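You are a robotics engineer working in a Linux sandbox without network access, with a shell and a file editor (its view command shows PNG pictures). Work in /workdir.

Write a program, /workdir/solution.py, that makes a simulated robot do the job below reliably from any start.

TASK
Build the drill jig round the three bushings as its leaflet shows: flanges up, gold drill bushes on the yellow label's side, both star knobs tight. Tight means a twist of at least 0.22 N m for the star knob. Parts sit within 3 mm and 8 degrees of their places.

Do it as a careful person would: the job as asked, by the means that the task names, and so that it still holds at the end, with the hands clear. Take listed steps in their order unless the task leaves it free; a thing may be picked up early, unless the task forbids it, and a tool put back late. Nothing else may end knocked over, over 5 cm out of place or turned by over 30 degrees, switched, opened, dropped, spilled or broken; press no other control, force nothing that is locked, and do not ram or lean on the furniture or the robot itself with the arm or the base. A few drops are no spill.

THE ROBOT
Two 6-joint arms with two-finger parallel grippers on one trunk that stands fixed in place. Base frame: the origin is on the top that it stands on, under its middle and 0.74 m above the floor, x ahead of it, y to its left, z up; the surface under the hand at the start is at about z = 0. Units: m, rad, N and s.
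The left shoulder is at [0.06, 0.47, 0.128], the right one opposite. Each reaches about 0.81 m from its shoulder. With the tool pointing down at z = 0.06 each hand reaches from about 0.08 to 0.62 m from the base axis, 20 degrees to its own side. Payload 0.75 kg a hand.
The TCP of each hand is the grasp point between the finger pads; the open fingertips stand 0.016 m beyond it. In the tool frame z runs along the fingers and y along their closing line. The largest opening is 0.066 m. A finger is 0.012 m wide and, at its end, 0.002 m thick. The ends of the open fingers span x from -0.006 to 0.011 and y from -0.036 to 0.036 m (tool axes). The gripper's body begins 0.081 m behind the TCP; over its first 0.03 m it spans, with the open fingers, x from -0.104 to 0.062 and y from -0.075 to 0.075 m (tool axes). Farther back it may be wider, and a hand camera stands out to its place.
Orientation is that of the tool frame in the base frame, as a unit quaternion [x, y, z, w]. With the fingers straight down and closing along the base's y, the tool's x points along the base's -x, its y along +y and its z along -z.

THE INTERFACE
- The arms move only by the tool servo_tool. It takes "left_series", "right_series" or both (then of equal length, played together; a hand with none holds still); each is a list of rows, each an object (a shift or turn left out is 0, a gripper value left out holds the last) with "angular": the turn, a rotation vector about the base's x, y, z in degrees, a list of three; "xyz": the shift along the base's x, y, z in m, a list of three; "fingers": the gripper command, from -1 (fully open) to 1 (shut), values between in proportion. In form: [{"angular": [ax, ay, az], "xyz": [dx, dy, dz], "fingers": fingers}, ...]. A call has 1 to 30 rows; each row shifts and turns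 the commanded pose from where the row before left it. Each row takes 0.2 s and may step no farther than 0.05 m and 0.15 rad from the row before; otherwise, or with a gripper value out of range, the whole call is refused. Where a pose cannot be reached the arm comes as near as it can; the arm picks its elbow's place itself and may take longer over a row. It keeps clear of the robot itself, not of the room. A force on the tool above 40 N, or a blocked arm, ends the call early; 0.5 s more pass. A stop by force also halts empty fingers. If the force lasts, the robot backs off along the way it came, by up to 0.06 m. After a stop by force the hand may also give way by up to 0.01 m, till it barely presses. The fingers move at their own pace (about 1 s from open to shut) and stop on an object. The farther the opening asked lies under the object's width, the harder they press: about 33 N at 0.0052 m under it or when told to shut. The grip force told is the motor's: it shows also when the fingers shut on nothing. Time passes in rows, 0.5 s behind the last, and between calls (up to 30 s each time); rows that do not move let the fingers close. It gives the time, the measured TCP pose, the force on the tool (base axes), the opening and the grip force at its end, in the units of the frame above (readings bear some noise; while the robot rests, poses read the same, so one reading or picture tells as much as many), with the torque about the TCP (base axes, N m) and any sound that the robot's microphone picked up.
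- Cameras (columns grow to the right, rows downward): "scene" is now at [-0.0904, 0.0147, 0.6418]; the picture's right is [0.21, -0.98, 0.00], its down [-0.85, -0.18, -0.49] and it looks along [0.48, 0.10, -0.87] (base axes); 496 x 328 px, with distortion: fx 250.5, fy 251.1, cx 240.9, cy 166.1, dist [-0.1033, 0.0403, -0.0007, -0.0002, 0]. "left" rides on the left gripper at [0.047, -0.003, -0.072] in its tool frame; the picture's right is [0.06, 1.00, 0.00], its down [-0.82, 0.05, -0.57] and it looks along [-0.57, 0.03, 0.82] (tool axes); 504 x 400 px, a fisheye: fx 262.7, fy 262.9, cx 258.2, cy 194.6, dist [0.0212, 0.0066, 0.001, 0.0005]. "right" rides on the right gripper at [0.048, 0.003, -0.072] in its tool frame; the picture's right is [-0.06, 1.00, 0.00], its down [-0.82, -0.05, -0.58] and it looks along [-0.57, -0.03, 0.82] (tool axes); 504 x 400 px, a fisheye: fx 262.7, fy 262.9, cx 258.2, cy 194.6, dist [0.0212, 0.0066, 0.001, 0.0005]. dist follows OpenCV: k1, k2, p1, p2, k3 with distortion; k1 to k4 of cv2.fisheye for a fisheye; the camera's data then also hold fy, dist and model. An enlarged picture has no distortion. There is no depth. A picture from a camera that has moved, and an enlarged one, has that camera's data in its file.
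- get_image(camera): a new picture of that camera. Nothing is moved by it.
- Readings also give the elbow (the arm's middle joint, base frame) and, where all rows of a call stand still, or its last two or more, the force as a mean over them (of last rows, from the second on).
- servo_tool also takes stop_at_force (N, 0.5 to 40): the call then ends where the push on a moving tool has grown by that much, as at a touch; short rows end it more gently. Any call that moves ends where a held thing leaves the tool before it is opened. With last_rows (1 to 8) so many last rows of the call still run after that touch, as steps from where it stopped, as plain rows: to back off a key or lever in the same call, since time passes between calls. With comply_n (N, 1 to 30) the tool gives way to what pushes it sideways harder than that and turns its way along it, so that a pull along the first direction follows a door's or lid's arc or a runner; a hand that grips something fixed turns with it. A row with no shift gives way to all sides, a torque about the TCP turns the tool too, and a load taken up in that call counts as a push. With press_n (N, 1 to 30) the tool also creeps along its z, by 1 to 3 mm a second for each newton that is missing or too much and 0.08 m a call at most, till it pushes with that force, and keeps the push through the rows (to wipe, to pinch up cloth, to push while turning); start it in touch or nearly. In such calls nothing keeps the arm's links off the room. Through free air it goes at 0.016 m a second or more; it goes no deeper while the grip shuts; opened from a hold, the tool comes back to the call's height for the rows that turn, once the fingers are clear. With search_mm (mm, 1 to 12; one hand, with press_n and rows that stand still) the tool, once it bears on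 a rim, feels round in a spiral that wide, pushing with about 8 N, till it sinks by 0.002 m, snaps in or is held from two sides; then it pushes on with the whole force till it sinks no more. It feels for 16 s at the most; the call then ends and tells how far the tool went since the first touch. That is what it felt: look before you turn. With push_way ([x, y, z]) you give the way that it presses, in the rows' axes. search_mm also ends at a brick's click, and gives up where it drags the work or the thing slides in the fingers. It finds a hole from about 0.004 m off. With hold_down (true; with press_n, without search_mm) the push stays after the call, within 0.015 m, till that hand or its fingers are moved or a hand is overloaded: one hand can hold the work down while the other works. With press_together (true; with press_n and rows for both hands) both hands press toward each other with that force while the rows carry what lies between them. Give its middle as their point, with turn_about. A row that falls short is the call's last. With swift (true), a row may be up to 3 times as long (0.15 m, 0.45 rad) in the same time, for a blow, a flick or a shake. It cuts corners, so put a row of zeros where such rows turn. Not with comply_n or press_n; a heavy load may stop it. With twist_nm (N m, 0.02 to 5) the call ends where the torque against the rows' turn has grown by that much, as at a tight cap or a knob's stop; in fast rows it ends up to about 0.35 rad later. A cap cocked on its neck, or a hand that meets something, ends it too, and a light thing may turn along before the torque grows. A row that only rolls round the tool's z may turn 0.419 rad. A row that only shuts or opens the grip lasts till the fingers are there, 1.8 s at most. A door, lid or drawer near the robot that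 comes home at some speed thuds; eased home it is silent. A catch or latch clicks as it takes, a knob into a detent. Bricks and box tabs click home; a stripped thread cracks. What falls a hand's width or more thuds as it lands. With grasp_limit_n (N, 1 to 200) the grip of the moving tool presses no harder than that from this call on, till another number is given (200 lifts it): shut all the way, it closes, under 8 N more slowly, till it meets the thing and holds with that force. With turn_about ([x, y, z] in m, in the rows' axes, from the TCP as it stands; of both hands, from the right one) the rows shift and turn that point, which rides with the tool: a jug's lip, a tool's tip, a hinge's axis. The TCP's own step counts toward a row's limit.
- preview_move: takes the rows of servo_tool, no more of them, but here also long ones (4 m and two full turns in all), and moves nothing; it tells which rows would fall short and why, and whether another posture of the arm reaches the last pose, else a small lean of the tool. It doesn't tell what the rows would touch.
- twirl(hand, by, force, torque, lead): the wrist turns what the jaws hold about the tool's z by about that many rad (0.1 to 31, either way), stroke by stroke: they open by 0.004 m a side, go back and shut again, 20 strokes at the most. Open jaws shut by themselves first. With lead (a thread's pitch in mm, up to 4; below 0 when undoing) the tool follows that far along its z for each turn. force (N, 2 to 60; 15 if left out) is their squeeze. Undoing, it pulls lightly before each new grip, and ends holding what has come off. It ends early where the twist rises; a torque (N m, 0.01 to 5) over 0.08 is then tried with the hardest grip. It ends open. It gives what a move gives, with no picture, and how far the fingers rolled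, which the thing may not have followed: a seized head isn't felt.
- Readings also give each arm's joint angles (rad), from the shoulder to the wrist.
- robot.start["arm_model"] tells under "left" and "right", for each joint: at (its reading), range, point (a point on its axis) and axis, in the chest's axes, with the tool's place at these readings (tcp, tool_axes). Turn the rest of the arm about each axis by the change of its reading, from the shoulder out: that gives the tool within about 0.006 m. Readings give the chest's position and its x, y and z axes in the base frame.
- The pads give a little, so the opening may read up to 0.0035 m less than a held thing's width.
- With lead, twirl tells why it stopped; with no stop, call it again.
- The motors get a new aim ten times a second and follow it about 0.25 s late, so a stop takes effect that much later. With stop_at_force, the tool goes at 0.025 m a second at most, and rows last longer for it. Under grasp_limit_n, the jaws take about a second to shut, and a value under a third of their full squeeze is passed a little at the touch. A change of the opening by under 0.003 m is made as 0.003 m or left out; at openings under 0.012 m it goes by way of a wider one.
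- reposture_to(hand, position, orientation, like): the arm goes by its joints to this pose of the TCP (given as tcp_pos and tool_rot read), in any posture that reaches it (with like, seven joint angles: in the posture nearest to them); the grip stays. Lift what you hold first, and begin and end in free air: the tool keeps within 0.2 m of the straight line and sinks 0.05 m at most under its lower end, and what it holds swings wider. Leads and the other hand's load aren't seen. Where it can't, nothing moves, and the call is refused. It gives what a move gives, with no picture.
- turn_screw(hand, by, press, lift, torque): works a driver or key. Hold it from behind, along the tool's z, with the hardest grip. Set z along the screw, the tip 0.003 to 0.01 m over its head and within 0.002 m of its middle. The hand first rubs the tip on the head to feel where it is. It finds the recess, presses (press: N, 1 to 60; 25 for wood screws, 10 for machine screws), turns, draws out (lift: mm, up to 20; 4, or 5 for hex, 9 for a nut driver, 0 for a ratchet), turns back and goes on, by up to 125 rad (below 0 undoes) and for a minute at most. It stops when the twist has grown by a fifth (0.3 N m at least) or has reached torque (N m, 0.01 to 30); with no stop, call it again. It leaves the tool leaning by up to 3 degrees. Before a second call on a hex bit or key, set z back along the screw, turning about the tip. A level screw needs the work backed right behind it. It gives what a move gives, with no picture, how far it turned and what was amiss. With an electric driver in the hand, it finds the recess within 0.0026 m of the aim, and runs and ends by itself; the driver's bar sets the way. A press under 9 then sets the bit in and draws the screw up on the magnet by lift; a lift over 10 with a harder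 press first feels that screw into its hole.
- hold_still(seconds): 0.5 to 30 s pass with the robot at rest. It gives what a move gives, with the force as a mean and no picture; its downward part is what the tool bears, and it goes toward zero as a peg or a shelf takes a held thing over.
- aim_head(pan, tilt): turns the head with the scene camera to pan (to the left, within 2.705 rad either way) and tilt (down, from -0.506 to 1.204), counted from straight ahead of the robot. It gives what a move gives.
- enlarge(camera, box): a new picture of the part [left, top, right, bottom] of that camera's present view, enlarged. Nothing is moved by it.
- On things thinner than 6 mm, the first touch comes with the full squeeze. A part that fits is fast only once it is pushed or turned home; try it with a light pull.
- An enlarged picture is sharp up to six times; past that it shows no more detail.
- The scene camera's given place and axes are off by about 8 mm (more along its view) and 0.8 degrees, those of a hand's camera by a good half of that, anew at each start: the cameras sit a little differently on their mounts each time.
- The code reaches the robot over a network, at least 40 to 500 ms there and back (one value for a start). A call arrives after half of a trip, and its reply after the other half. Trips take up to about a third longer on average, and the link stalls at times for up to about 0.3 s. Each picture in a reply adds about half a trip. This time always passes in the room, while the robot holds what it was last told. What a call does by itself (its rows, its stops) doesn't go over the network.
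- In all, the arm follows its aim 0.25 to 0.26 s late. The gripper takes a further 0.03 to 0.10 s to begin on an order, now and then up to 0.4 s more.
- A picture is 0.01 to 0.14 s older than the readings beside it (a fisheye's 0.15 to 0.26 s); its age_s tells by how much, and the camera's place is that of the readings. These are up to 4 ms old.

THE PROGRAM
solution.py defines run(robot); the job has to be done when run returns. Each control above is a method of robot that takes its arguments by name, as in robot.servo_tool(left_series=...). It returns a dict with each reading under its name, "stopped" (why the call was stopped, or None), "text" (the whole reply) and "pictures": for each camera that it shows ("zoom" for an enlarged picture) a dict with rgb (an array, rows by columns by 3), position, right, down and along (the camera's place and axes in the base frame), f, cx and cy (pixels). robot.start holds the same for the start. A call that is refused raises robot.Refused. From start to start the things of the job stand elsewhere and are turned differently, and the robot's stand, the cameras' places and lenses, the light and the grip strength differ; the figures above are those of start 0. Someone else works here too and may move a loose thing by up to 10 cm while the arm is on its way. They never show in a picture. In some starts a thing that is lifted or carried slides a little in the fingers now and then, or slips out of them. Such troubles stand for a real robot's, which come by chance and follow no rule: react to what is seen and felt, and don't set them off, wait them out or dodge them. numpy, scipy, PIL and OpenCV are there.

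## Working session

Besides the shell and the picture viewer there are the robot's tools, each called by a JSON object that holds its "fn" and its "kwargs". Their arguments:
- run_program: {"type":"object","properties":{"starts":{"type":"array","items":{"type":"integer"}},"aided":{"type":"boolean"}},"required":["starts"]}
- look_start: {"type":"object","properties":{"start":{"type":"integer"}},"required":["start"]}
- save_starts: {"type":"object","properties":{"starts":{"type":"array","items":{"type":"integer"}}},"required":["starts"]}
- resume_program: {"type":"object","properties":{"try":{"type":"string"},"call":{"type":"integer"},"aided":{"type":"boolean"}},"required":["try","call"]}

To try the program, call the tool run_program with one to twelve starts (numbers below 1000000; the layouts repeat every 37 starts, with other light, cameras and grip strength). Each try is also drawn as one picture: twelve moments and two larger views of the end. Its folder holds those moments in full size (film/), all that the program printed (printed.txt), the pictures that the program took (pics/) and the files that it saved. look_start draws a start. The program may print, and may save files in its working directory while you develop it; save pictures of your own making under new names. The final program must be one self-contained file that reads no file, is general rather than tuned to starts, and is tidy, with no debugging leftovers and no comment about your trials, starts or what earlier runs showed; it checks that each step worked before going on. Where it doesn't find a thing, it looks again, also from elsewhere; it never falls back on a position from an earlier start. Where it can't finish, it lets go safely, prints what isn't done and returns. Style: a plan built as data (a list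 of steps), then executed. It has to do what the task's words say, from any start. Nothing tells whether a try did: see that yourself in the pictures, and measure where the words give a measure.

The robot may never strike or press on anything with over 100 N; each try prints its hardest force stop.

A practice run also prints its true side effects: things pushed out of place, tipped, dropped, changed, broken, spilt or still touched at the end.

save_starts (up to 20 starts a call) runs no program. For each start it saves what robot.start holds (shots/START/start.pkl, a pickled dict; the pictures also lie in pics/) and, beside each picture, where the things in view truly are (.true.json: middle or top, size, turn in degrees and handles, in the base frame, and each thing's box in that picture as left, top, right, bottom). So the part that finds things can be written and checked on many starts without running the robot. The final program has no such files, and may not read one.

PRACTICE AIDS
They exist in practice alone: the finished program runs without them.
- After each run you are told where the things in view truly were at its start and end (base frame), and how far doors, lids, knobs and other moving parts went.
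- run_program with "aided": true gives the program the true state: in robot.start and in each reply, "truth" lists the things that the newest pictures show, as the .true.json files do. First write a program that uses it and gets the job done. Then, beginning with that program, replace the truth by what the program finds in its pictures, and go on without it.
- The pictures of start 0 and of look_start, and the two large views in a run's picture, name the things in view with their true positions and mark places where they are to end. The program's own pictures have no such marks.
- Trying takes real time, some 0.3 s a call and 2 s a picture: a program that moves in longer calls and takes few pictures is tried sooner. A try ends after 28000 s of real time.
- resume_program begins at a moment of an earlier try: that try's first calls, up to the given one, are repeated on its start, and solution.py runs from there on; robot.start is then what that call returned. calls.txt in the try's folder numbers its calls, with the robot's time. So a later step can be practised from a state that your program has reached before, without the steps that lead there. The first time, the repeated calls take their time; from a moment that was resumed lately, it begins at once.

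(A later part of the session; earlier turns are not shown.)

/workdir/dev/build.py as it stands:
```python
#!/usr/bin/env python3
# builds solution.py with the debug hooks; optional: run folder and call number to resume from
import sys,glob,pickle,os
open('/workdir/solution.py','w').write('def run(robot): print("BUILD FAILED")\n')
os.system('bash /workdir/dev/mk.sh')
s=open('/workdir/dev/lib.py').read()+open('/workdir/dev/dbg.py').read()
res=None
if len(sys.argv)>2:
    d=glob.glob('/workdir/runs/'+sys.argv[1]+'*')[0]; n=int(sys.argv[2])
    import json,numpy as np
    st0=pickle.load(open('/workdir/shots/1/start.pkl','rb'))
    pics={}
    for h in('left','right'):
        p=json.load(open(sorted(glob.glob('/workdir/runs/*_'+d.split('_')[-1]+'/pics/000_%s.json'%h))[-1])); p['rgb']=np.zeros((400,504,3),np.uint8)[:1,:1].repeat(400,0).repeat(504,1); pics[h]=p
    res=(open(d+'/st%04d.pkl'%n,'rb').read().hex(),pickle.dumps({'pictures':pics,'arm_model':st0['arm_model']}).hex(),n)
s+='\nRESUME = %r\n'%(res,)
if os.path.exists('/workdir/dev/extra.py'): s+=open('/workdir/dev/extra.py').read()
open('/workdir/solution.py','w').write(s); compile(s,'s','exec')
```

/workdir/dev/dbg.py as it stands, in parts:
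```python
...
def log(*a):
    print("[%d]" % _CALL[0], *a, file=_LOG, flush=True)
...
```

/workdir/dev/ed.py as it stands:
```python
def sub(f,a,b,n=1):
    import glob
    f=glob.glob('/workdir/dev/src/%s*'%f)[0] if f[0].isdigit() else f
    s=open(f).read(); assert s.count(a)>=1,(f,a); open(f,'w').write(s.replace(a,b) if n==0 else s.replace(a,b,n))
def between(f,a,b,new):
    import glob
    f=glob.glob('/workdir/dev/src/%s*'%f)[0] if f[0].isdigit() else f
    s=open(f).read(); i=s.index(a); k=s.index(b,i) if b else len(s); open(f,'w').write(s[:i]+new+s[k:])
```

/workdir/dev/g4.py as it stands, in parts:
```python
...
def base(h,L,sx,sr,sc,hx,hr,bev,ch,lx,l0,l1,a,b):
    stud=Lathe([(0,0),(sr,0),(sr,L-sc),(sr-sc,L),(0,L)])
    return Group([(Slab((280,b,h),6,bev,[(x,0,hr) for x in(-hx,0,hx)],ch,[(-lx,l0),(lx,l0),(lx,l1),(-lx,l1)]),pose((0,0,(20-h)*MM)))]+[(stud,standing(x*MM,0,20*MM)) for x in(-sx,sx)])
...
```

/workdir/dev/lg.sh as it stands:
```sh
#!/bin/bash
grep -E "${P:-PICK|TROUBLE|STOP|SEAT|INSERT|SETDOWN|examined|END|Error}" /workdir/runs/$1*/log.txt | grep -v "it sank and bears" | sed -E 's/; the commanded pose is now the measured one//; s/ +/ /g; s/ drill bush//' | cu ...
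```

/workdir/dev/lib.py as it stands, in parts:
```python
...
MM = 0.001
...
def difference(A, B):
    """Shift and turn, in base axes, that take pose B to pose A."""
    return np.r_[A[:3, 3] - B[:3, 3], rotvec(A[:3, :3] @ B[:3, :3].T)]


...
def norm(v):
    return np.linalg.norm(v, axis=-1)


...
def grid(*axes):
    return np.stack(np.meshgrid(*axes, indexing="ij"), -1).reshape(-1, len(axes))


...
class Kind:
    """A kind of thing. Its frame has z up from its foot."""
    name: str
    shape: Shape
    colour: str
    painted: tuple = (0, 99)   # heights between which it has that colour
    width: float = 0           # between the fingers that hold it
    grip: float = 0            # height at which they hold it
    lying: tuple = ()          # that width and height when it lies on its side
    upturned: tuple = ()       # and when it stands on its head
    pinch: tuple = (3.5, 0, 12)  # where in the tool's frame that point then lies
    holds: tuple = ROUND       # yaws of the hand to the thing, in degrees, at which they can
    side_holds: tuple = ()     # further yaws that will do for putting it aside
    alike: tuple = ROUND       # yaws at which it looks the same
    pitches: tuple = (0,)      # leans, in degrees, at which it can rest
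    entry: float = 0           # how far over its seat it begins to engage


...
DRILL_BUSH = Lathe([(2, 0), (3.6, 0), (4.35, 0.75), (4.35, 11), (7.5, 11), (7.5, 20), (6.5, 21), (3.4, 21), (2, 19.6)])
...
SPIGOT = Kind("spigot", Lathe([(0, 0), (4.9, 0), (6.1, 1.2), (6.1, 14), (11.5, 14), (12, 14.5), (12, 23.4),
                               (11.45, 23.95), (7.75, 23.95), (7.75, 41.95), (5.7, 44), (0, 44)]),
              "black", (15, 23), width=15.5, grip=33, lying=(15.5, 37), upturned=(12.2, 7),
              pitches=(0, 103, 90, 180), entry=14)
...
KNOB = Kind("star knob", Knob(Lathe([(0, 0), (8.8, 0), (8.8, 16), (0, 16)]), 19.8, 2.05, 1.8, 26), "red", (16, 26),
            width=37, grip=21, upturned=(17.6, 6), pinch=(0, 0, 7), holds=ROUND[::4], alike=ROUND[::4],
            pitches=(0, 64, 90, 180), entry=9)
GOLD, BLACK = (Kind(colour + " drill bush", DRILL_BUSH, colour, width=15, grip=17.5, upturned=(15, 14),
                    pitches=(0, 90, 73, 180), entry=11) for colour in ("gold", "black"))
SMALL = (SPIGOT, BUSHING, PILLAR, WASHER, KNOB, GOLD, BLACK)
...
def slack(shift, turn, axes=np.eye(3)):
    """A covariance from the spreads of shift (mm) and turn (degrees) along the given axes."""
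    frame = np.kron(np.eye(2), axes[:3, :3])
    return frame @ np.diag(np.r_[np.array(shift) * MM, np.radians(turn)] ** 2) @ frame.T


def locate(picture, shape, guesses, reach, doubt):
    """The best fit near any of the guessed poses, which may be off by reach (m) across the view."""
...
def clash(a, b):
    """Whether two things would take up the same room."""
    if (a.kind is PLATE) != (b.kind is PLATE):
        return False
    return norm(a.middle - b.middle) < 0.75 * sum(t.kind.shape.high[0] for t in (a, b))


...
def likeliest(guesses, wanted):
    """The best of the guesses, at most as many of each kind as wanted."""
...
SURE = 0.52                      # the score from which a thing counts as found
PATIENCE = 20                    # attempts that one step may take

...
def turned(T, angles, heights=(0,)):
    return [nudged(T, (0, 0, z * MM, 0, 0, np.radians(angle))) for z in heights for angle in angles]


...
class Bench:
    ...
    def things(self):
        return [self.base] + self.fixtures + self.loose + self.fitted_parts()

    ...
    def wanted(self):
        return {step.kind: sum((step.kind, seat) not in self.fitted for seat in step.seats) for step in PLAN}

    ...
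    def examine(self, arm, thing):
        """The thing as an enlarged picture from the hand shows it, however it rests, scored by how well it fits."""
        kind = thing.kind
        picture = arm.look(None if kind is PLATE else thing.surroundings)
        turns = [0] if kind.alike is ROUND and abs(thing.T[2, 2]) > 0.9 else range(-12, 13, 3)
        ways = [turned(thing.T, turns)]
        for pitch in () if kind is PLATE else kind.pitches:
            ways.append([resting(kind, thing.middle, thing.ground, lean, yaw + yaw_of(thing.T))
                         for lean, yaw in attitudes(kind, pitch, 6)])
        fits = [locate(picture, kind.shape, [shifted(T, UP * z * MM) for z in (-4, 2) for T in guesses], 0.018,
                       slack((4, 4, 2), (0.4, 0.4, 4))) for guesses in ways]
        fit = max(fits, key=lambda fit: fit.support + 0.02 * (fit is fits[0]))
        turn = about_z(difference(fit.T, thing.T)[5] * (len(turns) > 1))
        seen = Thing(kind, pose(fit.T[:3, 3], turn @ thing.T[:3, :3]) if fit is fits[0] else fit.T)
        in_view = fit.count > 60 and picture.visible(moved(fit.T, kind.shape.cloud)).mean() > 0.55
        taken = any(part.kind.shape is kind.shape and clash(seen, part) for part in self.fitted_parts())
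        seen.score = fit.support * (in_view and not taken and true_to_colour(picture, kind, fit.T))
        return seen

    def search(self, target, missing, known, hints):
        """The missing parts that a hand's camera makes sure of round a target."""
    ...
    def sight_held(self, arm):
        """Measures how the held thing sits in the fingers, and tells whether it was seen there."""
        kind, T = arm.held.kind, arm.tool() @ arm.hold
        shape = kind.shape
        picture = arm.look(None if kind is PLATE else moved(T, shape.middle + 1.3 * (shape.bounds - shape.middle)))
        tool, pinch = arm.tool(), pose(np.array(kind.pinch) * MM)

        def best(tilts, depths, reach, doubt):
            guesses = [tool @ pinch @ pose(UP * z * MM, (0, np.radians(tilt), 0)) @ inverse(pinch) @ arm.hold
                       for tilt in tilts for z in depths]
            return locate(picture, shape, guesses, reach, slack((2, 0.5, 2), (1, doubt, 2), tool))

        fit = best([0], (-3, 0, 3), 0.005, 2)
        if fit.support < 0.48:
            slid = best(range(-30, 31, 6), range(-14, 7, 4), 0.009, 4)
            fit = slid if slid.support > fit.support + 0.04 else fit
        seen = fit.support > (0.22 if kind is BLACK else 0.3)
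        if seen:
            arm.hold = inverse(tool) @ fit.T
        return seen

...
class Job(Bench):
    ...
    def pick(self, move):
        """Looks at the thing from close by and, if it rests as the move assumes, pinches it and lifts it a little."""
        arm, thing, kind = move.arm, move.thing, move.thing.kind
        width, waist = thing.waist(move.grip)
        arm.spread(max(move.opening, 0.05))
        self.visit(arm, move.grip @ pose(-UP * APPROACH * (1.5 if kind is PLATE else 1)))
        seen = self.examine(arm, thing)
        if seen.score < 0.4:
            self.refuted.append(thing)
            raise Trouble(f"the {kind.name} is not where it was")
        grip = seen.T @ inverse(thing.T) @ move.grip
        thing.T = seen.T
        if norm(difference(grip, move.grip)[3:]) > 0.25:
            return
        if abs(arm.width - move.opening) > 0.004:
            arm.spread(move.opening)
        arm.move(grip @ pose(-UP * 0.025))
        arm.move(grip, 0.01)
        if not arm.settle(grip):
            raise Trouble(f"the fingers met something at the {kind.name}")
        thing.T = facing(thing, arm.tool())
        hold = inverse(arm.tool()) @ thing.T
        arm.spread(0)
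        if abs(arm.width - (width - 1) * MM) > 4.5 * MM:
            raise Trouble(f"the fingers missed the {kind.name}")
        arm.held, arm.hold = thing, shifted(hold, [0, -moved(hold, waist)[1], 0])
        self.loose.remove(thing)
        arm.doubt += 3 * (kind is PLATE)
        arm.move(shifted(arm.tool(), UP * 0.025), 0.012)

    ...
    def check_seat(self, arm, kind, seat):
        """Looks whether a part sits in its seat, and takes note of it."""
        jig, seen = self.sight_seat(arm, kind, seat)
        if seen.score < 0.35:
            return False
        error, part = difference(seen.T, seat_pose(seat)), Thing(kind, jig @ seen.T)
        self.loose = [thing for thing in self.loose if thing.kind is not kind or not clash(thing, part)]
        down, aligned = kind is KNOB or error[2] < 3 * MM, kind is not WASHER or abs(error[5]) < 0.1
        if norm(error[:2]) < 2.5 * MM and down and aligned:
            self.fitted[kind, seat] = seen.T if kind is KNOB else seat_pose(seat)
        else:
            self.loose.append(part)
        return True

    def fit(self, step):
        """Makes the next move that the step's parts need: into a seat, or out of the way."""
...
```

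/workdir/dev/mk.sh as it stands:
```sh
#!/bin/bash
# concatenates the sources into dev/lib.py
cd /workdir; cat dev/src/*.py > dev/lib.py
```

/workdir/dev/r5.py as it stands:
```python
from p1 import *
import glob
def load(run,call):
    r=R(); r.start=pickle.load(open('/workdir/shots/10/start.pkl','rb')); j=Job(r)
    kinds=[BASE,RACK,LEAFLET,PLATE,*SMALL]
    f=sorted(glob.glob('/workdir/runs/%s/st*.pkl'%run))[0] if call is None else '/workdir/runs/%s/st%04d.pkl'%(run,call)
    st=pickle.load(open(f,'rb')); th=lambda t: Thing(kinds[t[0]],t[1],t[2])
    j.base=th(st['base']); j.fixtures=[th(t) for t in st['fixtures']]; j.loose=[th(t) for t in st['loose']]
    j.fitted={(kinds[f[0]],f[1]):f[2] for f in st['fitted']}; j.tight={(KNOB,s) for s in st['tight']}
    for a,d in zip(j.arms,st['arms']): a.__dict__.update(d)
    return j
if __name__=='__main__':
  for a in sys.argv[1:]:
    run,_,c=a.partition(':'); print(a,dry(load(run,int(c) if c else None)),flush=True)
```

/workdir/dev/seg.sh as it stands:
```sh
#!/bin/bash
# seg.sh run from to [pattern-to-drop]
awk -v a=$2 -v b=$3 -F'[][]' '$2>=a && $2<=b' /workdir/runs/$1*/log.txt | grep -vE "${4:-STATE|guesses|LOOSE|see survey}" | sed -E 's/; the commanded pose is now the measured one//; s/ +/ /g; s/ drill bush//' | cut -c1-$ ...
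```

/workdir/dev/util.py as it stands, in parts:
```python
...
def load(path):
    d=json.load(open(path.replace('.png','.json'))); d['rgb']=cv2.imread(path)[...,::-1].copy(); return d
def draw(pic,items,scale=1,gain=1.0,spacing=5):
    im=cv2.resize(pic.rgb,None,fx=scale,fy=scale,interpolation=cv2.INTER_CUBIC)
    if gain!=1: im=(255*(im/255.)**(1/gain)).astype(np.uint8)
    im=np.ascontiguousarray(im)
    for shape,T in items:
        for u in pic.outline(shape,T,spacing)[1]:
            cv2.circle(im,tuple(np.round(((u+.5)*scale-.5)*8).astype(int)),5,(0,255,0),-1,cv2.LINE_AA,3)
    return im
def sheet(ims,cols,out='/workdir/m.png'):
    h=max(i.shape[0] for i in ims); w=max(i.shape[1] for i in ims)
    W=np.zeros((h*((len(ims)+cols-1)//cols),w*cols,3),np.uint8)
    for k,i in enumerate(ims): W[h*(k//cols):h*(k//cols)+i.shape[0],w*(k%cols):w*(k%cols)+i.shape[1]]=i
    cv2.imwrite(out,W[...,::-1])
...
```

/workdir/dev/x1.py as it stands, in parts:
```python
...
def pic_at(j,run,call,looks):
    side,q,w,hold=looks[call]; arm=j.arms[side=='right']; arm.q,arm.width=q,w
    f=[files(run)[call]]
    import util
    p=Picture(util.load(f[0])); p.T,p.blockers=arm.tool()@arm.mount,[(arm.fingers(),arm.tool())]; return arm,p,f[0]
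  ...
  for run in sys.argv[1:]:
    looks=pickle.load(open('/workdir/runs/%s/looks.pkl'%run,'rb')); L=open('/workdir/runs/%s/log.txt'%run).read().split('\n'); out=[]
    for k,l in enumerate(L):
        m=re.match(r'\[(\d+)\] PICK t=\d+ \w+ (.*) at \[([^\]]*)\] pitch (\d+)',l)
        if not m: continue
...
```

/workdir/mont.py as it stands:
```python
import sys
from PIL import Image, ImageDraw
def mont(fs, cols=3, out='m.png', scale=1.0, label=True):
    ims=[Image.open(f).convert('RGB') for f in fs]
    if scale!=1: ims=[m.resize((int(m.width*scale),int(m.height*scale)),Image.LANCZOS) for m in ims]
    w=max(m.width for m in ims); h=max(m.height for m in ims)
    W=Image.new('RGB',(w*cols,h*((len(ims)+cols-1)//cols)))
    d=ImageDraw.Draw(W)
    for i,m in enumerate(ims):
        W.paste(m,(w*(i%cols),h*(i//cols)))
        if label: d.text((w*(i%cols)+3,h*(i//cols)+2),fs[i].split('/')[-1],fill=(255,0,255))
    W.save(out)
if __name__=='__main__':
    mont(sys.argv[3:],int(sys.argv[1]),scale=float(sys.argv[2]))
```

View /workdir/runs/052_start115/film.png

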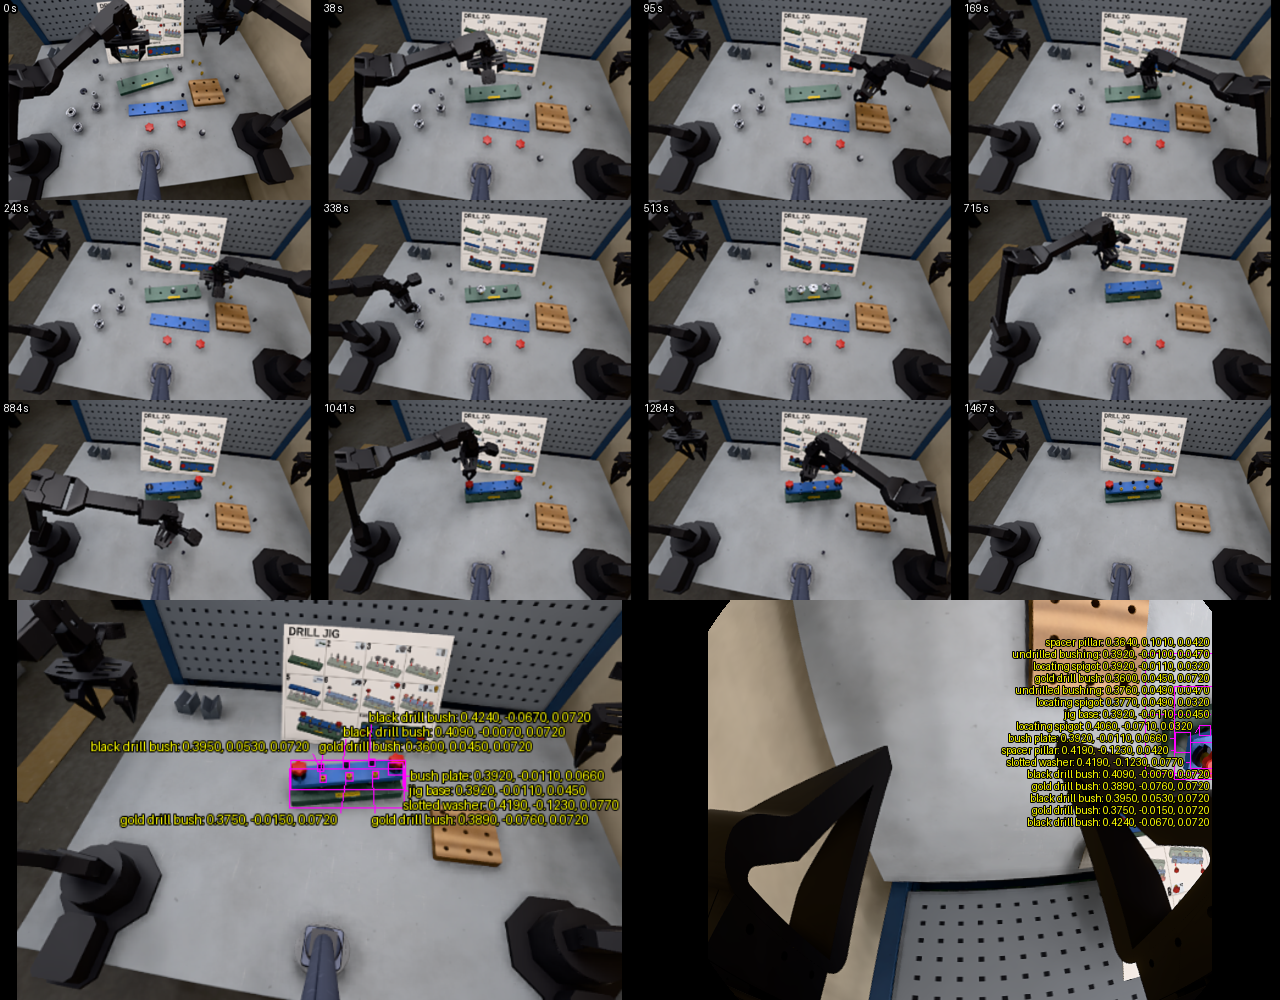

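```bash
cd /workdir/dev; ./seg.sh 052_start111 108 132 'affirm' | cut -c1-200; grep -n 'guesses\|examined' ../runs/052_start111/log.txt | sed -n 5,40p | cut -c1-200; cd ../runs/052_start111; python3 /workdir/mont.py 3 1 o0131.jpg o0206.jpg $(ls o024[4-8].jpg | head -1)
```

```text
[108] see examine sup 1.00 n 482 d [ 1.43 0.87 -1.18] [ 0.14 -0.22 -0.05]
[108] see examine sup 1.00 n 482 d [ 1.32 0.84 -1.46] [ 0.08 0.08 -0. ]
[108] see examine sup 0.12 n 79 d [22.41 13.44 -6.69] [ -0.03 -0.03 -89.93]
[108] see examine sup 0.12 n 72 d [-12.52 -1.71 -0.92] [-0. 0.06 0.23]
[108] see examine sup 0.67 n 337 d [ 1.25 0.86 -7.72] [-0.17 -0.34 -0. ]
[108] examined spigot [480. -67. 23.] 0 0.59 -> 1.00
[109] spread 31.5 -> 31.3 0.0
[110] move z 68.9 err [ 0.09 -0.59 -0.24] [-0.14 -0.12 0.43] F [1. 2. 3.]
[111] move z 44.7 err [-0.61 -1.11 -1.7 ] [-0.27 0.31 0.01] F [-5. -4. 0.]
[112] move z 44.7 err [0.9 0.78 0.18] [ 0.29 -0.22 -0.09] F [ 5. 5. -1.]
[113] spread 0.0 -> 14.3 24.6
[114] move z 70.9 err [-1.82 0.24 -3.52] [-0.02 0.28 0.02] F [-1. -1. -4.]
[114] SETDOWN
[118] see best sup 0.70 n 552 d [-0.45 -0.13 -0.69] [-0.1 0.35 0.19]
[118] hold [ 2.31 0.23 12.61] axis [14.57 -0.52] 
[119] move z 64.6 err [-0.34 0.11 1.34] [ 0.18 -0.07 0.23] F [1. 1. 0.]
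[120] move z 51.6 err [0.12 0.06 0.13] [ 0.05 -0.01 0.06] F [1. 1. 2.]
[121] move z 42.6 err [0.45 0.29 3.28] [ 0.02 -0. -0.06] F [ 0. -0. 10.]
[121] release at [ 122.4 -211.59 1.28] tilt [ 0.02 -0. ] yaw 165.4 F [ 0. -0. 10.]
[122] spread 26.3 -> 26.4 0.1
[123] move z 65.8 err [ 0.09 -0.64 -2.11] [-0.32 0.01 -0.24] F [-0. -1. -3.]
[124] STATE
[124] PICK t=238 left spigot at [120. -40. 22.] pitch 0 lean 0.00 yaw 75 -> [333. 143. 10.] cost 0.36 open 32
[125] spread 50.0 -> 49.9 0.1
[130] move z 105.0 err [ 0.87 -0.9 0.5 ] [0.14 0.09 0.1 ] F [-0. -1. 2.]
[131] see examine sup 0.00 n 0 d [ 8.21 13.93 -9.89] [0. 0. 0.]
[131] see examine sup 0.01 n 5 d [10.52 13.8 -9.81] [-0. 0. 0.]
[131] see examine sup 0.02 n 10 d [15.62 6.32 -2.37] [-0. 0. 6.59]
[131] see examine sup 0.03 n 18 d [34.78 41.72 -8.26] [ -0.01 -0.02 144.5 ]
[131] see examine sup 0.00 n 0 d [-5.63 17.16 -9.73] [0. 0. 0.]
[131] examined spigot [133. -33. 6.] 0 0.59 -> 0.00
[131] TROUBLE the spigot is not where it was
[132] spread 61.9 -> 62.0 0.1
140:[131]    examined spigot [133. -33.   6.] 0 0.59 -> 0.00
148:[146]   guesses [0. 0.] 566
150:[149]   guesses [ 0.08 -0.15  0.01] 
152:[152]   guesses [ 0.28 -0.15  0.01] spigo [ 274. -280.   12.] 103 0.31; spigo [ 335. -264.   34.] 103 0.34
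158:[153]    examined spigot [ 335. -285.   33.] 103 0.34 -> 0.00
164:[154]    examined spigot [ 273. -296.   19.] 103 0.31 -> 0.00
167:[159]   guesses [0.08 0.15 0.01] 
169:[162]   guesses [0.28 0.15 0.01] spigo [288. 104.  12.] 103 0.31; spigo [182.  55.  12.] 103 0.36
175:[163]    examined spigot [187.  50.  16.] 103 0.36 -> 0.00
181:[164]    examined spigot [288. 114.   8.] 103 0.31 -> 0.25
184:[169]   guesses [ 0.48 -0.15  0.01] 
187:[174]   guesses [0.48 0.15 0.01] 
190:[179]   guesses [ 0.08 -0.45  0.01] spigo [ 153. -568.   12.] 103 0.33
196:[180]    examined spigot [ 152. -574.   18.] 103 0.33 -> 0.00
198:[184]   guesses [ 0.28 -0.45  0.01] spigo [ 216. -568.   12.] 90 0.30
204:[185]    examined spigot [ 228. -556.   19.] 90 0.30 -> 0.00
206:[190]   guesses [0.08 0.45 0.01] 
208:[194]   guesses [0.28 0.45 0.01] 
210:[198]   guesses [ 0.48 -0.45  0.01] 
213:[203]   guesses [0.48 0.45 0.01] spigo [623. 533.  22.] 0 0.36; spigo [624. 523.  12.] 90 0.30; spigo [617. 530.  22.] 180 0.30
219:[204]    examined spigot [626. 548.  21.] 0 0.36 -> 0.27
225:[205]    examined spigot [630. 540.  15.] 90 0.30 -> 0.22
231:[206]    examined spigot [629. 526.  15.] 180 0.30 -> 0.20
245:[223]   guesses [0. 0.] 582
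247:[226]   guesses [ 0.08 -0.15  0.01] 
253:[227]    examined spigot [161.  -2.   8.] 103 0.40 -> 0.00
256:[232]   guesses [0.08 0.15 0.01] 
262:[233]    examined spigot [161.  -2.   8.] 103 0.40 -> 0.00
265:[238]   guesses [ 0.28 -0.15  0.01] spigo [165.  -5.  12.] 103 0.30
271:[239]    examined spigot [163.  -6.  14.] 103 0.40 -> 0.64
277:[240]    examined spigot [164.  -6.  14.] 103 0.30 -> 0.64
290:[247]    examined spigot [162.  -7.  13.] 103 0.64 -> 0.71
316:[267]    examined spigot [103.  60.  13.] 103 0.64 -> 0.79
343:[288]    examined spigot [261. 297.  23.] 0 0.64 -> 0.88
377:[314]    examined bushing [ 98. 209.  10.] 0 0.69 -> 0.44
410:[339]    examined bushing [448. 330.  13.] 0 0.61 -> 0.78
```

View /workdir/runs/052_start111/m.png

```text
read_image /workdir/runs/052_start111/m.png failed: ret.returncode=1, ret.stderr=b'convert: the picture is 5205x779 pixels; each side may be at most 4096\n'
```

```bash
cd /workdir/runs/052_start111; python3 - <<'E'
import cv2,numpy as np
a=cv2.imread('o0206.jpg'); print(a.shape); a=cv2.resize(a,None,fx=0.6,fy=0.6); b=cv2.imread('o0131.jpg'); b=cv2.resize(b,(a.shape[0],a.shape[0])); cv2.imwrite('m.png',np.hstack([b,a]))
E
sed -n 370,378p log.txt | cut -c1-200; ls o0314.jpg
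```

```text
(779, 1735, 3)
[310]       spread 60.0 -> 60.5 0.1
[312]       affirm  [ 4. -2.  3.  0. -2.  4.] bias [ 1. -5.  7. -2. -4.  4.] 0.8 s
[313]       move z 93.1 err [-0.   -0.29 -0.86] [ 0.2  -0.16 -0.22] F [ 0. -1.  2.]
[314]    see examine sup 0.44 n 214 d [-1.25 -3.75 -5.17] [-0.03 -0.03 -0.01]
[314]    see examine sup 0.44 n 213 d [-1.28 -3.76 -5.46] [-0.   -0.02 -0.  ]
[314]    see examine sup 0.31 n 178 d [  0.02 -24.71  -3.36] [-0.09  0.14 60.88]
[314]    see examine sup 0.34 n 165 d [ 0.17 -3.77  0.94] [-0.16  0.21  0.02]
[314]    examined bushing [ 98. 209.  10.] 0 0.69 -> 0.44
[315]       move z 54.9 err [-0.05 -0.22 -1.65] [ 0.33 -0.11 -0.1 ] F [ 0. -1.  3.]
o0314.jpg
```

View /workdir/runs/052_start111/m.png

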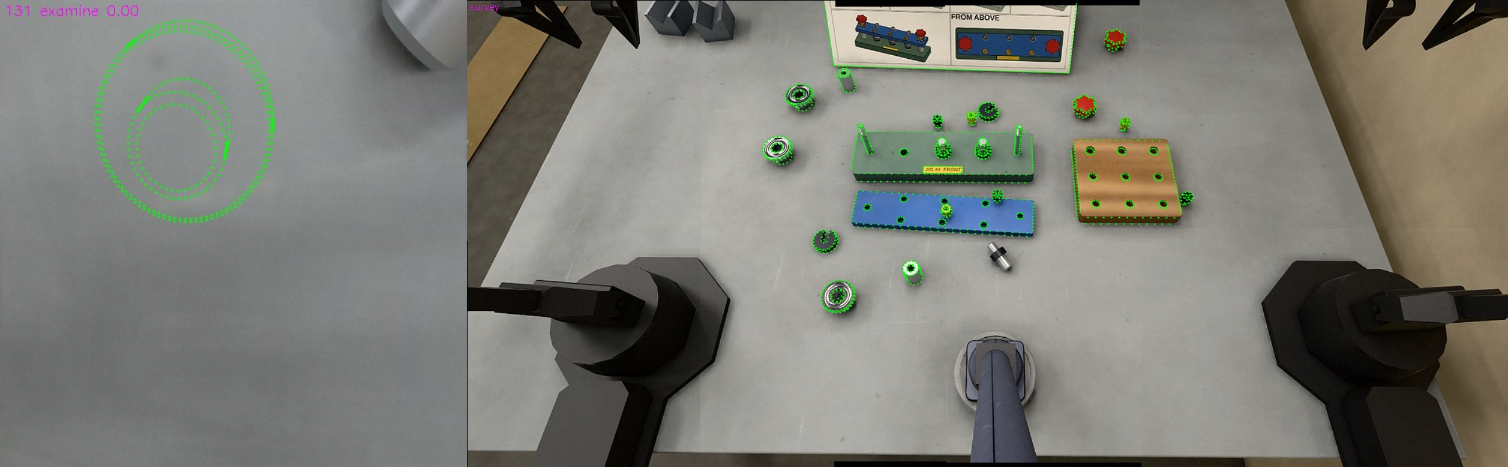

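```bash
cd /workdir/dev; cat > x6.py <<'E'
from x1 import *
import util
ims=[]
for run,st,call,pos in (('052_start111',309,314,(99,213,13)),('046_start20',None,199,None),('048_start27',None,187,None)):
    looks=pickle.load(open('/workdir/runs/%s/looks.pkl'%run,'rb')); L=open('/workdir/runs/%s/log.txt'%run).read().split('\n')
    l=[x for x in L if 'PICK' in x and int(x[1:x.index(']')])<call][-1]; m=re.match(r'\[(\d+)\] PICK t=\d+ \w+ (.*) at \[([^\]]*)\] pitch (\d+)',l)
    j=load(run,int(m[1])); pos=np.array(m[3].split(),float)*MM; t=min(j.loose,key=lambda t:norm(t.middle-pos))
    arm,p,f=pic_at(j,run,call,looks); arm.look=lambda *a:p
    s=j.examine(arm,t); print(run,s.score,s.middle*1e3); ims.append(util.draw(p,[(t.kind.shape,s.T)]))
    for zs in ((-8,-4,0,4,8),):
      for sl in (slack((4,4,2),(.4,.4,4)),slack((4,4,4),(1.5,1.5,4))):
        f=locate(p,t.kind.shape,turned(t.T,[0],zs),.018,sl); print('  ',f.support,difference(f.T,t.T)[:3]*1e3,np.degrees(difference(f.T,t.T)[3:]))
    ims.append(util.draw(p,[(t.kind.shape,f.T)]))
util.sheet([cv2.resize(i,None,fx=.7,fy=.7) for i in ims],6,'/workdir/dev/m.png')
E
python3 x6.py; sed -n '/def search/,/def calibrate_arms/p' src/60*
```

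```text
052_start111 0.4382716049382716 [ 97.8435 209.1369   9.7884]
   0.7773359840954275 [-0.1963 -2.6815  1.0934] [-0.2208  0.0503 -0.0385]
   0.7735470941883767 [-0.2441 -2.9941  0.9971] [-0.9151  0.1195 -0.0106]
046_start20 0.6697936210131332 [455.549  264.2716  15.0962]
   0.45348837209302323 [-0.1311  0.1184 -2.0455] [-0.0146 -0.151   0.0453]
   0.46601941747572817 [ 0.279   0.1335 -2.2712] [ 0.1124 -1.0312  0.0158]
048_start27 0.8650963597430407 [146.2316 235.5918  16.5998]
   0.5424836601307189 [ 2.5054 -2.0301  1.4118] [ 0.0024 -0.1135  0.0049]
   0.5776805251641138 [ 2.9827 -1.2779  2.0808] [ 1.7776 -1.497   0.0363]
    def search(self, target, missing, known, hints):
        """The missing parts that a hand's camera makes sure of round a target."""
        arm, found = self.look_at(target, (0.25, 0.3, 0.35)), []
        if arm:
            guesses = self.guesses_in(arm.look(), missing, known, target, 0.2)
            guesses += [hint for hint in hints if norm(hint.middle - target) < 0.2]
            for guess in sorted(guesses, key=lambda guess: -guess.score)[:8]:
                if guess.score > 0.3 and not any(clash(guess, thing) and thing.score > 0.65 for thing in found):
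                    found.append(self.examine(arm, guess))
        return [thing for thing in found if thing.score > SURE]

    def find_loose(self, sharp):
        """Finds the loose parts in the scene's picture, and looks with the hands for those that it leaves in doubt."""
        self.loose, wanted = [], self.wanted()
        guesses = self.guesses_in(sharp, [kind for kind in wanted if wanted[kind]], self.things(), np.zeros(2), np.inf)
        guesses = [guess for guess in guesses if not any(
            guess.kind is old.kind and norm(guess.middle - old.middle) < 0.008
            and abs(lean_of(guess.T) - lean_of(old.T)) < 0.1 for old in self.refuted)]
        targets = list(grid((0.08, 0.28, 0.48), (-0.45, -0.15, 0.15, 0.45), [0.012]))
        while True:
            self.loose = likeliest(guesses, wanted)
            doubtful = [thing for thing in self.loose if thing.score < SURE]
            certain = [thing.kind for thing in self.loose if thing not in doubtful]
            missing = [kind for kind in wanted if certain.count(kind) < wanted[kind]]
            if not targets or not missing:
                return
            hints = np.array([thing.middle for thing in doubtful + self.refuted[-1:]] or [self.base.T[:3, 3]])
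            target = targets.pop(int(np.argmin([norm(hints - target).min() for target in targets])))
            known = [thing for thing in self.things() if thing not in doubtful]
            guesses += self.search(target, missing, known, doubtful)

    def calibrate_arms(self):
```

View /workdir/dev/m.png

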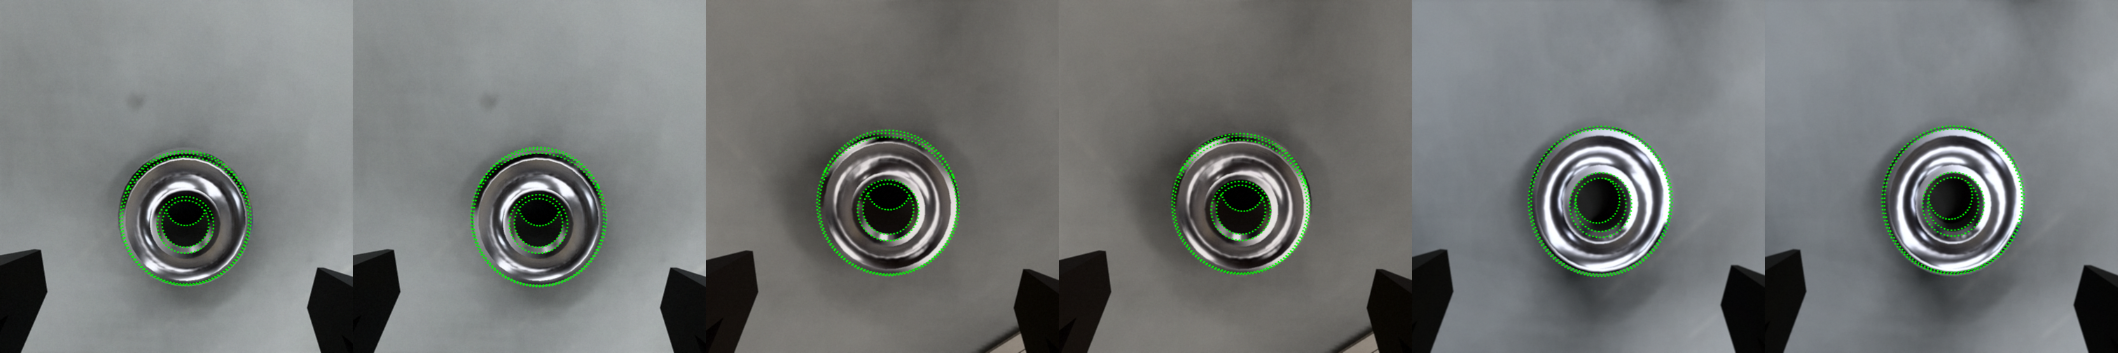

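```bash
cd /workdir/dev; cat > x7.py <<'E'
from x1 import *
import collections
sets=[(-4,2),(-4,-1,2),(-3,0,3),(-4,0,4),(-2,1,4)]; D=collections.defaultdict(list)
for run in sys.argv[1:]:
    looks=pickle.load(open('/workdir/runs/%s/looks.pkl'%run,'rb')); L=open('/workdir/runs/%s/log.txt'%run).read().split('\n')
    for k,l in enumerate(L):
        m=re.match(r'\[(\d+)\] PICK t=\d+ \w+ (bushing|spigot|pillar|black|gold).* at \[([^\]]*)\] pitch (0) ',l)
        if not m: continue
        ex=next((x for x in L[k:k+16] if 'examined' in x),None)
        if not ex or float(ex.split()[-1])<.3: continue
        j=load(run,int(m[1])); pos=np.array(m[3].split(),float)*MM; t=min(j.loose,key=lambda t:norm(t.middle-pos))
        arm,p,f=pic_at(j,run,int(ex[1:ex.index(']')]),looks)
        D[m[2]].append([locate(p,t.kind.shape,turned(t.T,[0],zs),.018,slack((4,4,2),(.4,.4,4))).support for zs in sets])
for k,v in D.items(): v=np.array(v); print(k,len(v),'mean',v.mean(0).round(2),'min',v.min(0).round(2),'bad',(v<v.max(1,keepdims=True)-.1).sum(0))
E
python3 x7.py $(cd ../runs; ls -d 044_* 046_* 048_start2[789]) > a.txt 2>&1 & python3 x7.py $(cd ../runs; ls -d 050_* 052_*) > b.txt 2>&1; wait; cat a.txt b.txt
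```

```text
spigot 49 mean [0.86 0.86 0.86 0.86 0.86] min [0.7 0.7 0.7 0.7 0.7] bad [0 0 0 0 0]
bushing 46 mean [0.81 0.81 0.81 0.8  0.81] min [0.67 0.67 0.67 0.47 0.46] bad [0 0 0 1 1]
pillar 31 mean [0.84 0.84 0.84 0.83 0.83] min [0.58 0.58 0.59 0.54 0.53] bad [0 0 0 1 1]
black 51 mean [0.7  0.7  0.71 0.71 0.71] min [0.52 0.52 0.52 0.52 0.52] bad [1 1 0 0 0]
gold 50 mean [0.7 0.7 0.7 0.7 0.7] min [0.51 0.51 0.5  0.5  0.5 ] bad [1 1 0 0 0]
spigot 42 mean [0.87 0.87 0.87 0.87 0.87] min [0.67 0.67 0.67 0.67 0.67] bad [0 0 0 0 0]
bushing 39 mean [0.78 0.79 0.79 0.79 0.79] min [0.44 0.65 0.64 0.65 0.65] bad [1 0 0 0 0]
pillar 31 mean [0.82 0.82 0.82 0.82 0.82] min [0.56 0.56 0.56 0.57 0.56] bad [0 0 0 0 0]
black 52 mean [0.7  0.7  0.7  0.7  0.71] min [0.39 0.39 0.4  0.39 0.4 ] bad [0 0 0 0 0]
gold 43 mean [0.71 0.71 0.71 0.72 0.72] min [0.58 0.58 0.57 0.58 0.57] bad [0 0 0 0 0]
```

```bash
cd /workdir/dev; cp -r src /tmp/src_052; cat > e.py <<'E'
from ed import *
sub('60','for z in (-4, 2) for T in guesses]','for z in (-3, 0, 3) for T in guesses]')
sub('60','if guess.score > 0.3 and not any(','if guess.score > FAINT and not any(')
sub('60','''PATIENCE = 20 ''','''FAINT = 0.27                     # and from which a guess is worth a closer look
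PATIENCE = 20 ''')
between('60','''        targets = list(grid((0.08, 0.28, 0.48)''','''    def calibrate_arms''','''        targets, followed = list(grid((0.08, 0.28, 0.48), (-0.45, -0.15, 0.15, 0.45), [0.012])), []
        last = self.refuted[-1].middle if self.refuted else self.base.T[:3, 3]
        targets.sort(key=lambda target: norm(target - last))
        while True:
            self.loose = likeliest(guesses, wanted)
            doubtful = [thing for thing in self.loose if thing.score < SURE]
            known = [thing for thing in self.things() if thing not in doubtful]
            certain = [thing for thing in self.loose if thing not in doubtful]
            missing = [kind for kind in wanted if sum(thing.kind is kind for thing in certain) < wanted[kind]]
            if not targets or not missing:
                return
            hints = [guess for guess in guesses if guess.kind in missing and guess.score > FAINT
                     and not any(clash(guess, thing) for thing in certain + followed)]
            if hints and len(followed) < 5:
                followed.append(max(hints, key=lambda guess: guess.score))
                guesses += self.search(followed[-1].middle, missing, known, followed[-1:])
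            else:
                guesses += self.search(targets.pop(0), missing, known, doubtful)

''')
E
python3 e.py; bash mk.sh; grep -n -B14 -A1 'TROUBLE' ../runs/052_start130/log.txt | grep -v 'move z\|affirm' | cut -c1-160; grep -A30 TROUBLE ../runs/052_start130/log.txt | grep 'LOOSE\|PICK\|examined' | cut -c1-200;  grep -n -B7 'TROUBLE' ../runs/052_start115/log.txt | cut -c1-160;  grep -A30 TROUBLE ../runs/052_start115/log.txt | grep 'PICK\|examined' | cut -c1-200; python3 build.py 052_start111 124
```

```text
822-[692]    see sight_seat sup 0.74 n 273 d [ 0.12 -0.2   1.49] [-0.05  0.29 -0.15]
823-[692]    see sight_seat sup 0.43 n 186 d [ 0.24 -0.14  0.46] [-0.05  0.25 -0.12]
824-[692]   SEAT black drill bush 0.74 [0.21 0.12 1.49] -0.1
825-[692] STATE
826-[692] PICK t=1238 right black drill bush at [ 288. -146.   11.] pitch 0 lean 0.50 yaw -75 -> [304.  90.  61.] cost 2.19 open 31
827-[693]       spread 50.0 -> 49.7 0.0
830-[697]    see examine sup 0.39 n 185 d [1.06 0.77 0.09] [ 0.31 -0.28 -0.08]
831-[697]    see examine sup 0.38 n 179 d [ 1.04  0.8  -0.24] [ 0.28 -0.19  0.  ]
832-[697]    see examine sup 0.22 n 101 d [ 15.   -11.22   5.  ] [  0.02  -0.02 106.67]
833-[697]    see examine sup 0.18 n 83 d [14.14 -9.85  4.08] [ -0.01   0.02 106.18]
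834-[697]    see examine sup 0.30 n 143 d [0.89 0.99 9.4 ] [ 0.18 -0.1  -0.  ]
835-[697]    examined black drill bush [ 289. -145.   13.] 0 0.73 -> 0.39
836:[697] TROUBLE the black drill bush is not where it was
837-[698]       spread 66.0 -> 66.0 0.0
[716]    examined black drill bush [ 288. -145.   13.] 0 0.67 -> 0.87
[717]    examined black drill bush [ 196. -248.   30.] 73 0.39 -> 0.00
[717] LOOSE 1 of 1 black [ 288. -145.   13.] 0 0.87
[717] PICK t=1280 right black drill bush at [ 288. -145.   13.] pitch 0 lean -0.50 yaw 105 -> [304.  90.  61.] cost 2.13 open 31
269-[243] PICK t=454 left pillar at [437. 215.  18.] pitch 0 lean 0.00 yaw 165 -> [100.  40.   0.] cost 0.09 open 38
270-[244]       spread 50.0 -> 50.0 0.0
271-[246]       move z 97.0 err [0.42 0.57 0.22] [0.24 0.28 0.05] F [ 0. -1.  2.]
272-[247]    see examine sup 0.00 n 0 d [ 9.6  -1.33  2.68] [0. 0. 0.]
273-[247]    see examine sup 0.00 n 0 d [ 9.59 -1.33  2.68] [0. 0. 0.]
274-[247]    see examine sup 0.00 n 0 d [ 17.46 -19.94  -4.12] [-0.  0. 66.]
275-[247]    examined pillar [447. 214.  23.] 0 0.62 -> 0.00
276:[247] TROUBLE the pillar is not where it was
[262] PICK t=479 left pillar at [422. 292.  18.] pitch 0 lean 0.00 yaw -165 -> [100.  40.   0.] cost 0.12 open 38
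[267]    examined pillar [425. 293.  19.] 0 0.68 -> 0.78
```

```bash
cd /workdir/dev; cat > e.py <<'E'
from ed import *
sub('25','''    width: float = 0  ''','''    clarity: float = 1         # how well its edges show, compared with those of a bright thing
    width: float = 0  ''')
sub('25','''GOLD, BLACK = (Kind(colour + " drill bush", DRILL_BUSH, colour, width=15, grip=17.5, upturned=(15, 14),
                    pitches=(0, 90, 73, 180), entry=11) for colour in ("gold", "black"))''','''GOLD, BLACK = (Kind(colour + " drill bush", DRILL_BUSH, colour, clarity=clarity, width=15, grip=17.5, upturned=(15, 14),
                    pitches=(0, 90, 73, 180), entry=11) for colour, clarity in (("gold", 1), ("black", 0.8)))''')
sub('60','seen = fit.support > (0.22 if kind is BLACK else 0.3)','seen = fit.support > 0.3 * kind.clarity')
sub('60','''        if seen.score < 0.35:''','''        if seen.score < 0.4 * kind.clarity:''')
sub('60','''        if seen.score < 0.4:
            self.refuted''','''        if seen.score < 0.4 * kind.clarity:
            self.refuted''')
E
python3 e.py; python3 build.py 052_start111 124; awk 'length>120{print FILENAME":"FNR":"$0}' src/*; python3 -c "import lib; print(lib.BLACK.clarity, lib.SPIGOT.painted, lib.SPIGOT.width, lib.KNOB.painted, lib.KNOB.clarity)"
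```

```text
0.8 (15, 23) 15.5 (16, 26) 1
```

{"fn": "resume_program", "kwargs": {"try": "052_start111", "call": 124}}

```text
start 111: the program ran to its end; ended at 1656 s after 745 calls; force stops 0; side effects: none; picture: runs/053_start111/film.png
truly, at the start (base frame, m): jig base middle [0.335, 0.08, 0.045], turned -90.0 degrees; locating spigot middle [0.482, -0.067, 0.022], turned -71.0 degrees; undrilled bushing middle [0.101, 0.212, 0.013], turned -152.0 degrees; gold drill bush middle [0.401, -0.213, 0.011], turned -147.0 degrees; black drill bush middle [0.405, 0.095, 0.011], turned 27.0 degrees; locating spigot middle [0.129, -0.224, 0.022], turned 64.0 degrees; undrilled bushing middle [0.451, 0.329, 0.013], turned 155.0 degrees; gold drill bush middle [0.231, 0.071, 0.023], turned -71.0 degrees; black drill bush middle [0.261, -0.289, 0.011], turned -100.0 degrees; locating spigot middle [0.334, -0.093, 0.022], turned -45.0 degrees; undrilled bushing middle [0.342, 0.343, 0.013], turned -154.0 degrees; gold drill bush middle [0.412, 0.039, 0.011], turned 133.0 degrees; black drill bush middle [0.256, -0.003, 0.023], turned 153.0 degrees; bush plate middle [0.237, 0.077, 0.006], turned -93.0 degrees; spacer pillar middle [0.489, 0.256, 0.018], turned 70.0 degrees; slotted washer middle [0.432, 0.012, 0.005], turned 34.0 degrees
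truly, at the end (base frame, m): jig base middle [0.335, 0.08, 0.045], turned -90.0 degrees; gold drill bush middle [0.317, 0.018, 0.072], turned -101.0 degrees; black drill bush middle [0.353, 0.142, 0.072], turned -48.0 degrees; gold drill bush middle [0.317, 0.142, 0.072], turned -70.0 degrees; black drill bush middle [0.352, 0.08, 0.072], turned -70.0 degrees; gold drill bush middle [0.317, 0.08, 0.072], turned 104.0 degrees; black drill bush middle [0.353, 0.017, 0.072], turned 77.0 degrees; bush plate middle [0.335, 0.08, 0.066], turned -90.0 degrees; spacer pillar middle [0.335, -0.035, 0.042], turned 70.0 degrees; slotted washer middle [0.335, 0.195, 0.077], turned -89.0 degrees; slotted washer middle [0.335, -0.036, 0.077], turned -91.0 degrees; star knob middle [0.335, 0.195, 0.094], turned 91.0 degrees; star knob middle [0.335, -0.035, 0.094], turned 90.0 degrees; bush block middle [0.295, -0.2, 0.011], turned -90.0 degrees; vee block middle [0.63, 0.52, 0.023], turned -80.0 degrees; vee block middle [0.645, 0.605, 0.023], turned -97.0 degrees
Trying again: the spigot is not where it was.
fitted 19 tight 2 real 1948 s
```

```bash
cd /workdir/dev; P='PICK|TROUBLE|LOOSE|examined|guesses' N=16 W=170 ./lg.sh 053_start111; bash mk.sh; cp lib.py ../solution.py; cd ..; python3 -c "import solution; print(len(solution.PLAN))"; grep -n -i "open(\|pickle\|truth\|debug\|trial\|imwrite\|import time\|start [0-9]" solution.py; grep -n "print(" solution.py; wc solution.py; tail -n 8 solution.py
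```

```text
[124] PICK t=0 left spigot at [120. -40. 22.] pitch 0 lean 0.00 yaw 75 -> [333. 143. 10.] cost 0.36 open 32
[131] examined spigot [142. -29. 5.] 0 0.59 -> 0.00
[131] TROUBLE the spigot is not where it was
[146] guesses [0. 0.] 623
[149] guesses [ 0.16 -0.01 0.01] spigo [164. -6. 12.] 103 0.39; spigo [162. -6. 12.] 90 0.30
[150] examined spigot [163. -6. 14.] 103 0.41 -> 0.72
[150] LOOSE 17 of 17 plate [235. 78. 6.] 0 0.99; washe [430. 11. 5.] 0 0.79; washe [189. 250. 5.] 0 0.77; star [ 430. -149. 13.] 0 0.74; gold [228. 72. 23.] 0 0.82; bushi
[150] PICK t=303 left spigot at [163. -6. 14.] pitch 103 lean -0.30 yaw -141 -> [115. 45. 17.] cost 1.86 open 32
[157] examined spigot [162. -7. 13.] 103 0.72 -> 0.71
[171] PICK t=369 left spigot at [99. 60. 12.] pitch 103 lean -0.72 yaw -45 -> [260. 300. 0.] cost 8.87 open 32
[177] examined spigot [102. 61. 14.] 103 0.72 -> 0.79
[193] PICK t=419 left spigot at [262. 298. 22.] pitch 0 lean 0.00 yaw 45 -> [333. 143. 10.] cost 0.38 open 32
[198] examined spigot [261. 297. 23.] 0 0.72 -> 0.87
[219] PICK t=454 left bushing at [ 99. 213. 13.] pitch 0 lean 0.00 yaw 45 -> [333. 143. 34.] cost 0.33 open 60
[224] examined bushing [ 99. 209. 11.] 0 0.69 -> 0.52
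[244] PICK t=493 left bushing at [449. 328. 13.] pitch 0 lean 0.00 yaw -180 -> [333. 19. 34.] cost 0.40 open 60
9
2125:                print(f"Trying again: {trouble}.")
2136:                print(f"Not done: {step.skill} {step.kind.name} ({len(self.open_seats(step))} of {len(step.seats)}).")
  2144  13207 104550 solution.py


def run(robot):
    job = Job(robot)
    try:
        job.carry_out()
    finally:
        job.finish()
```

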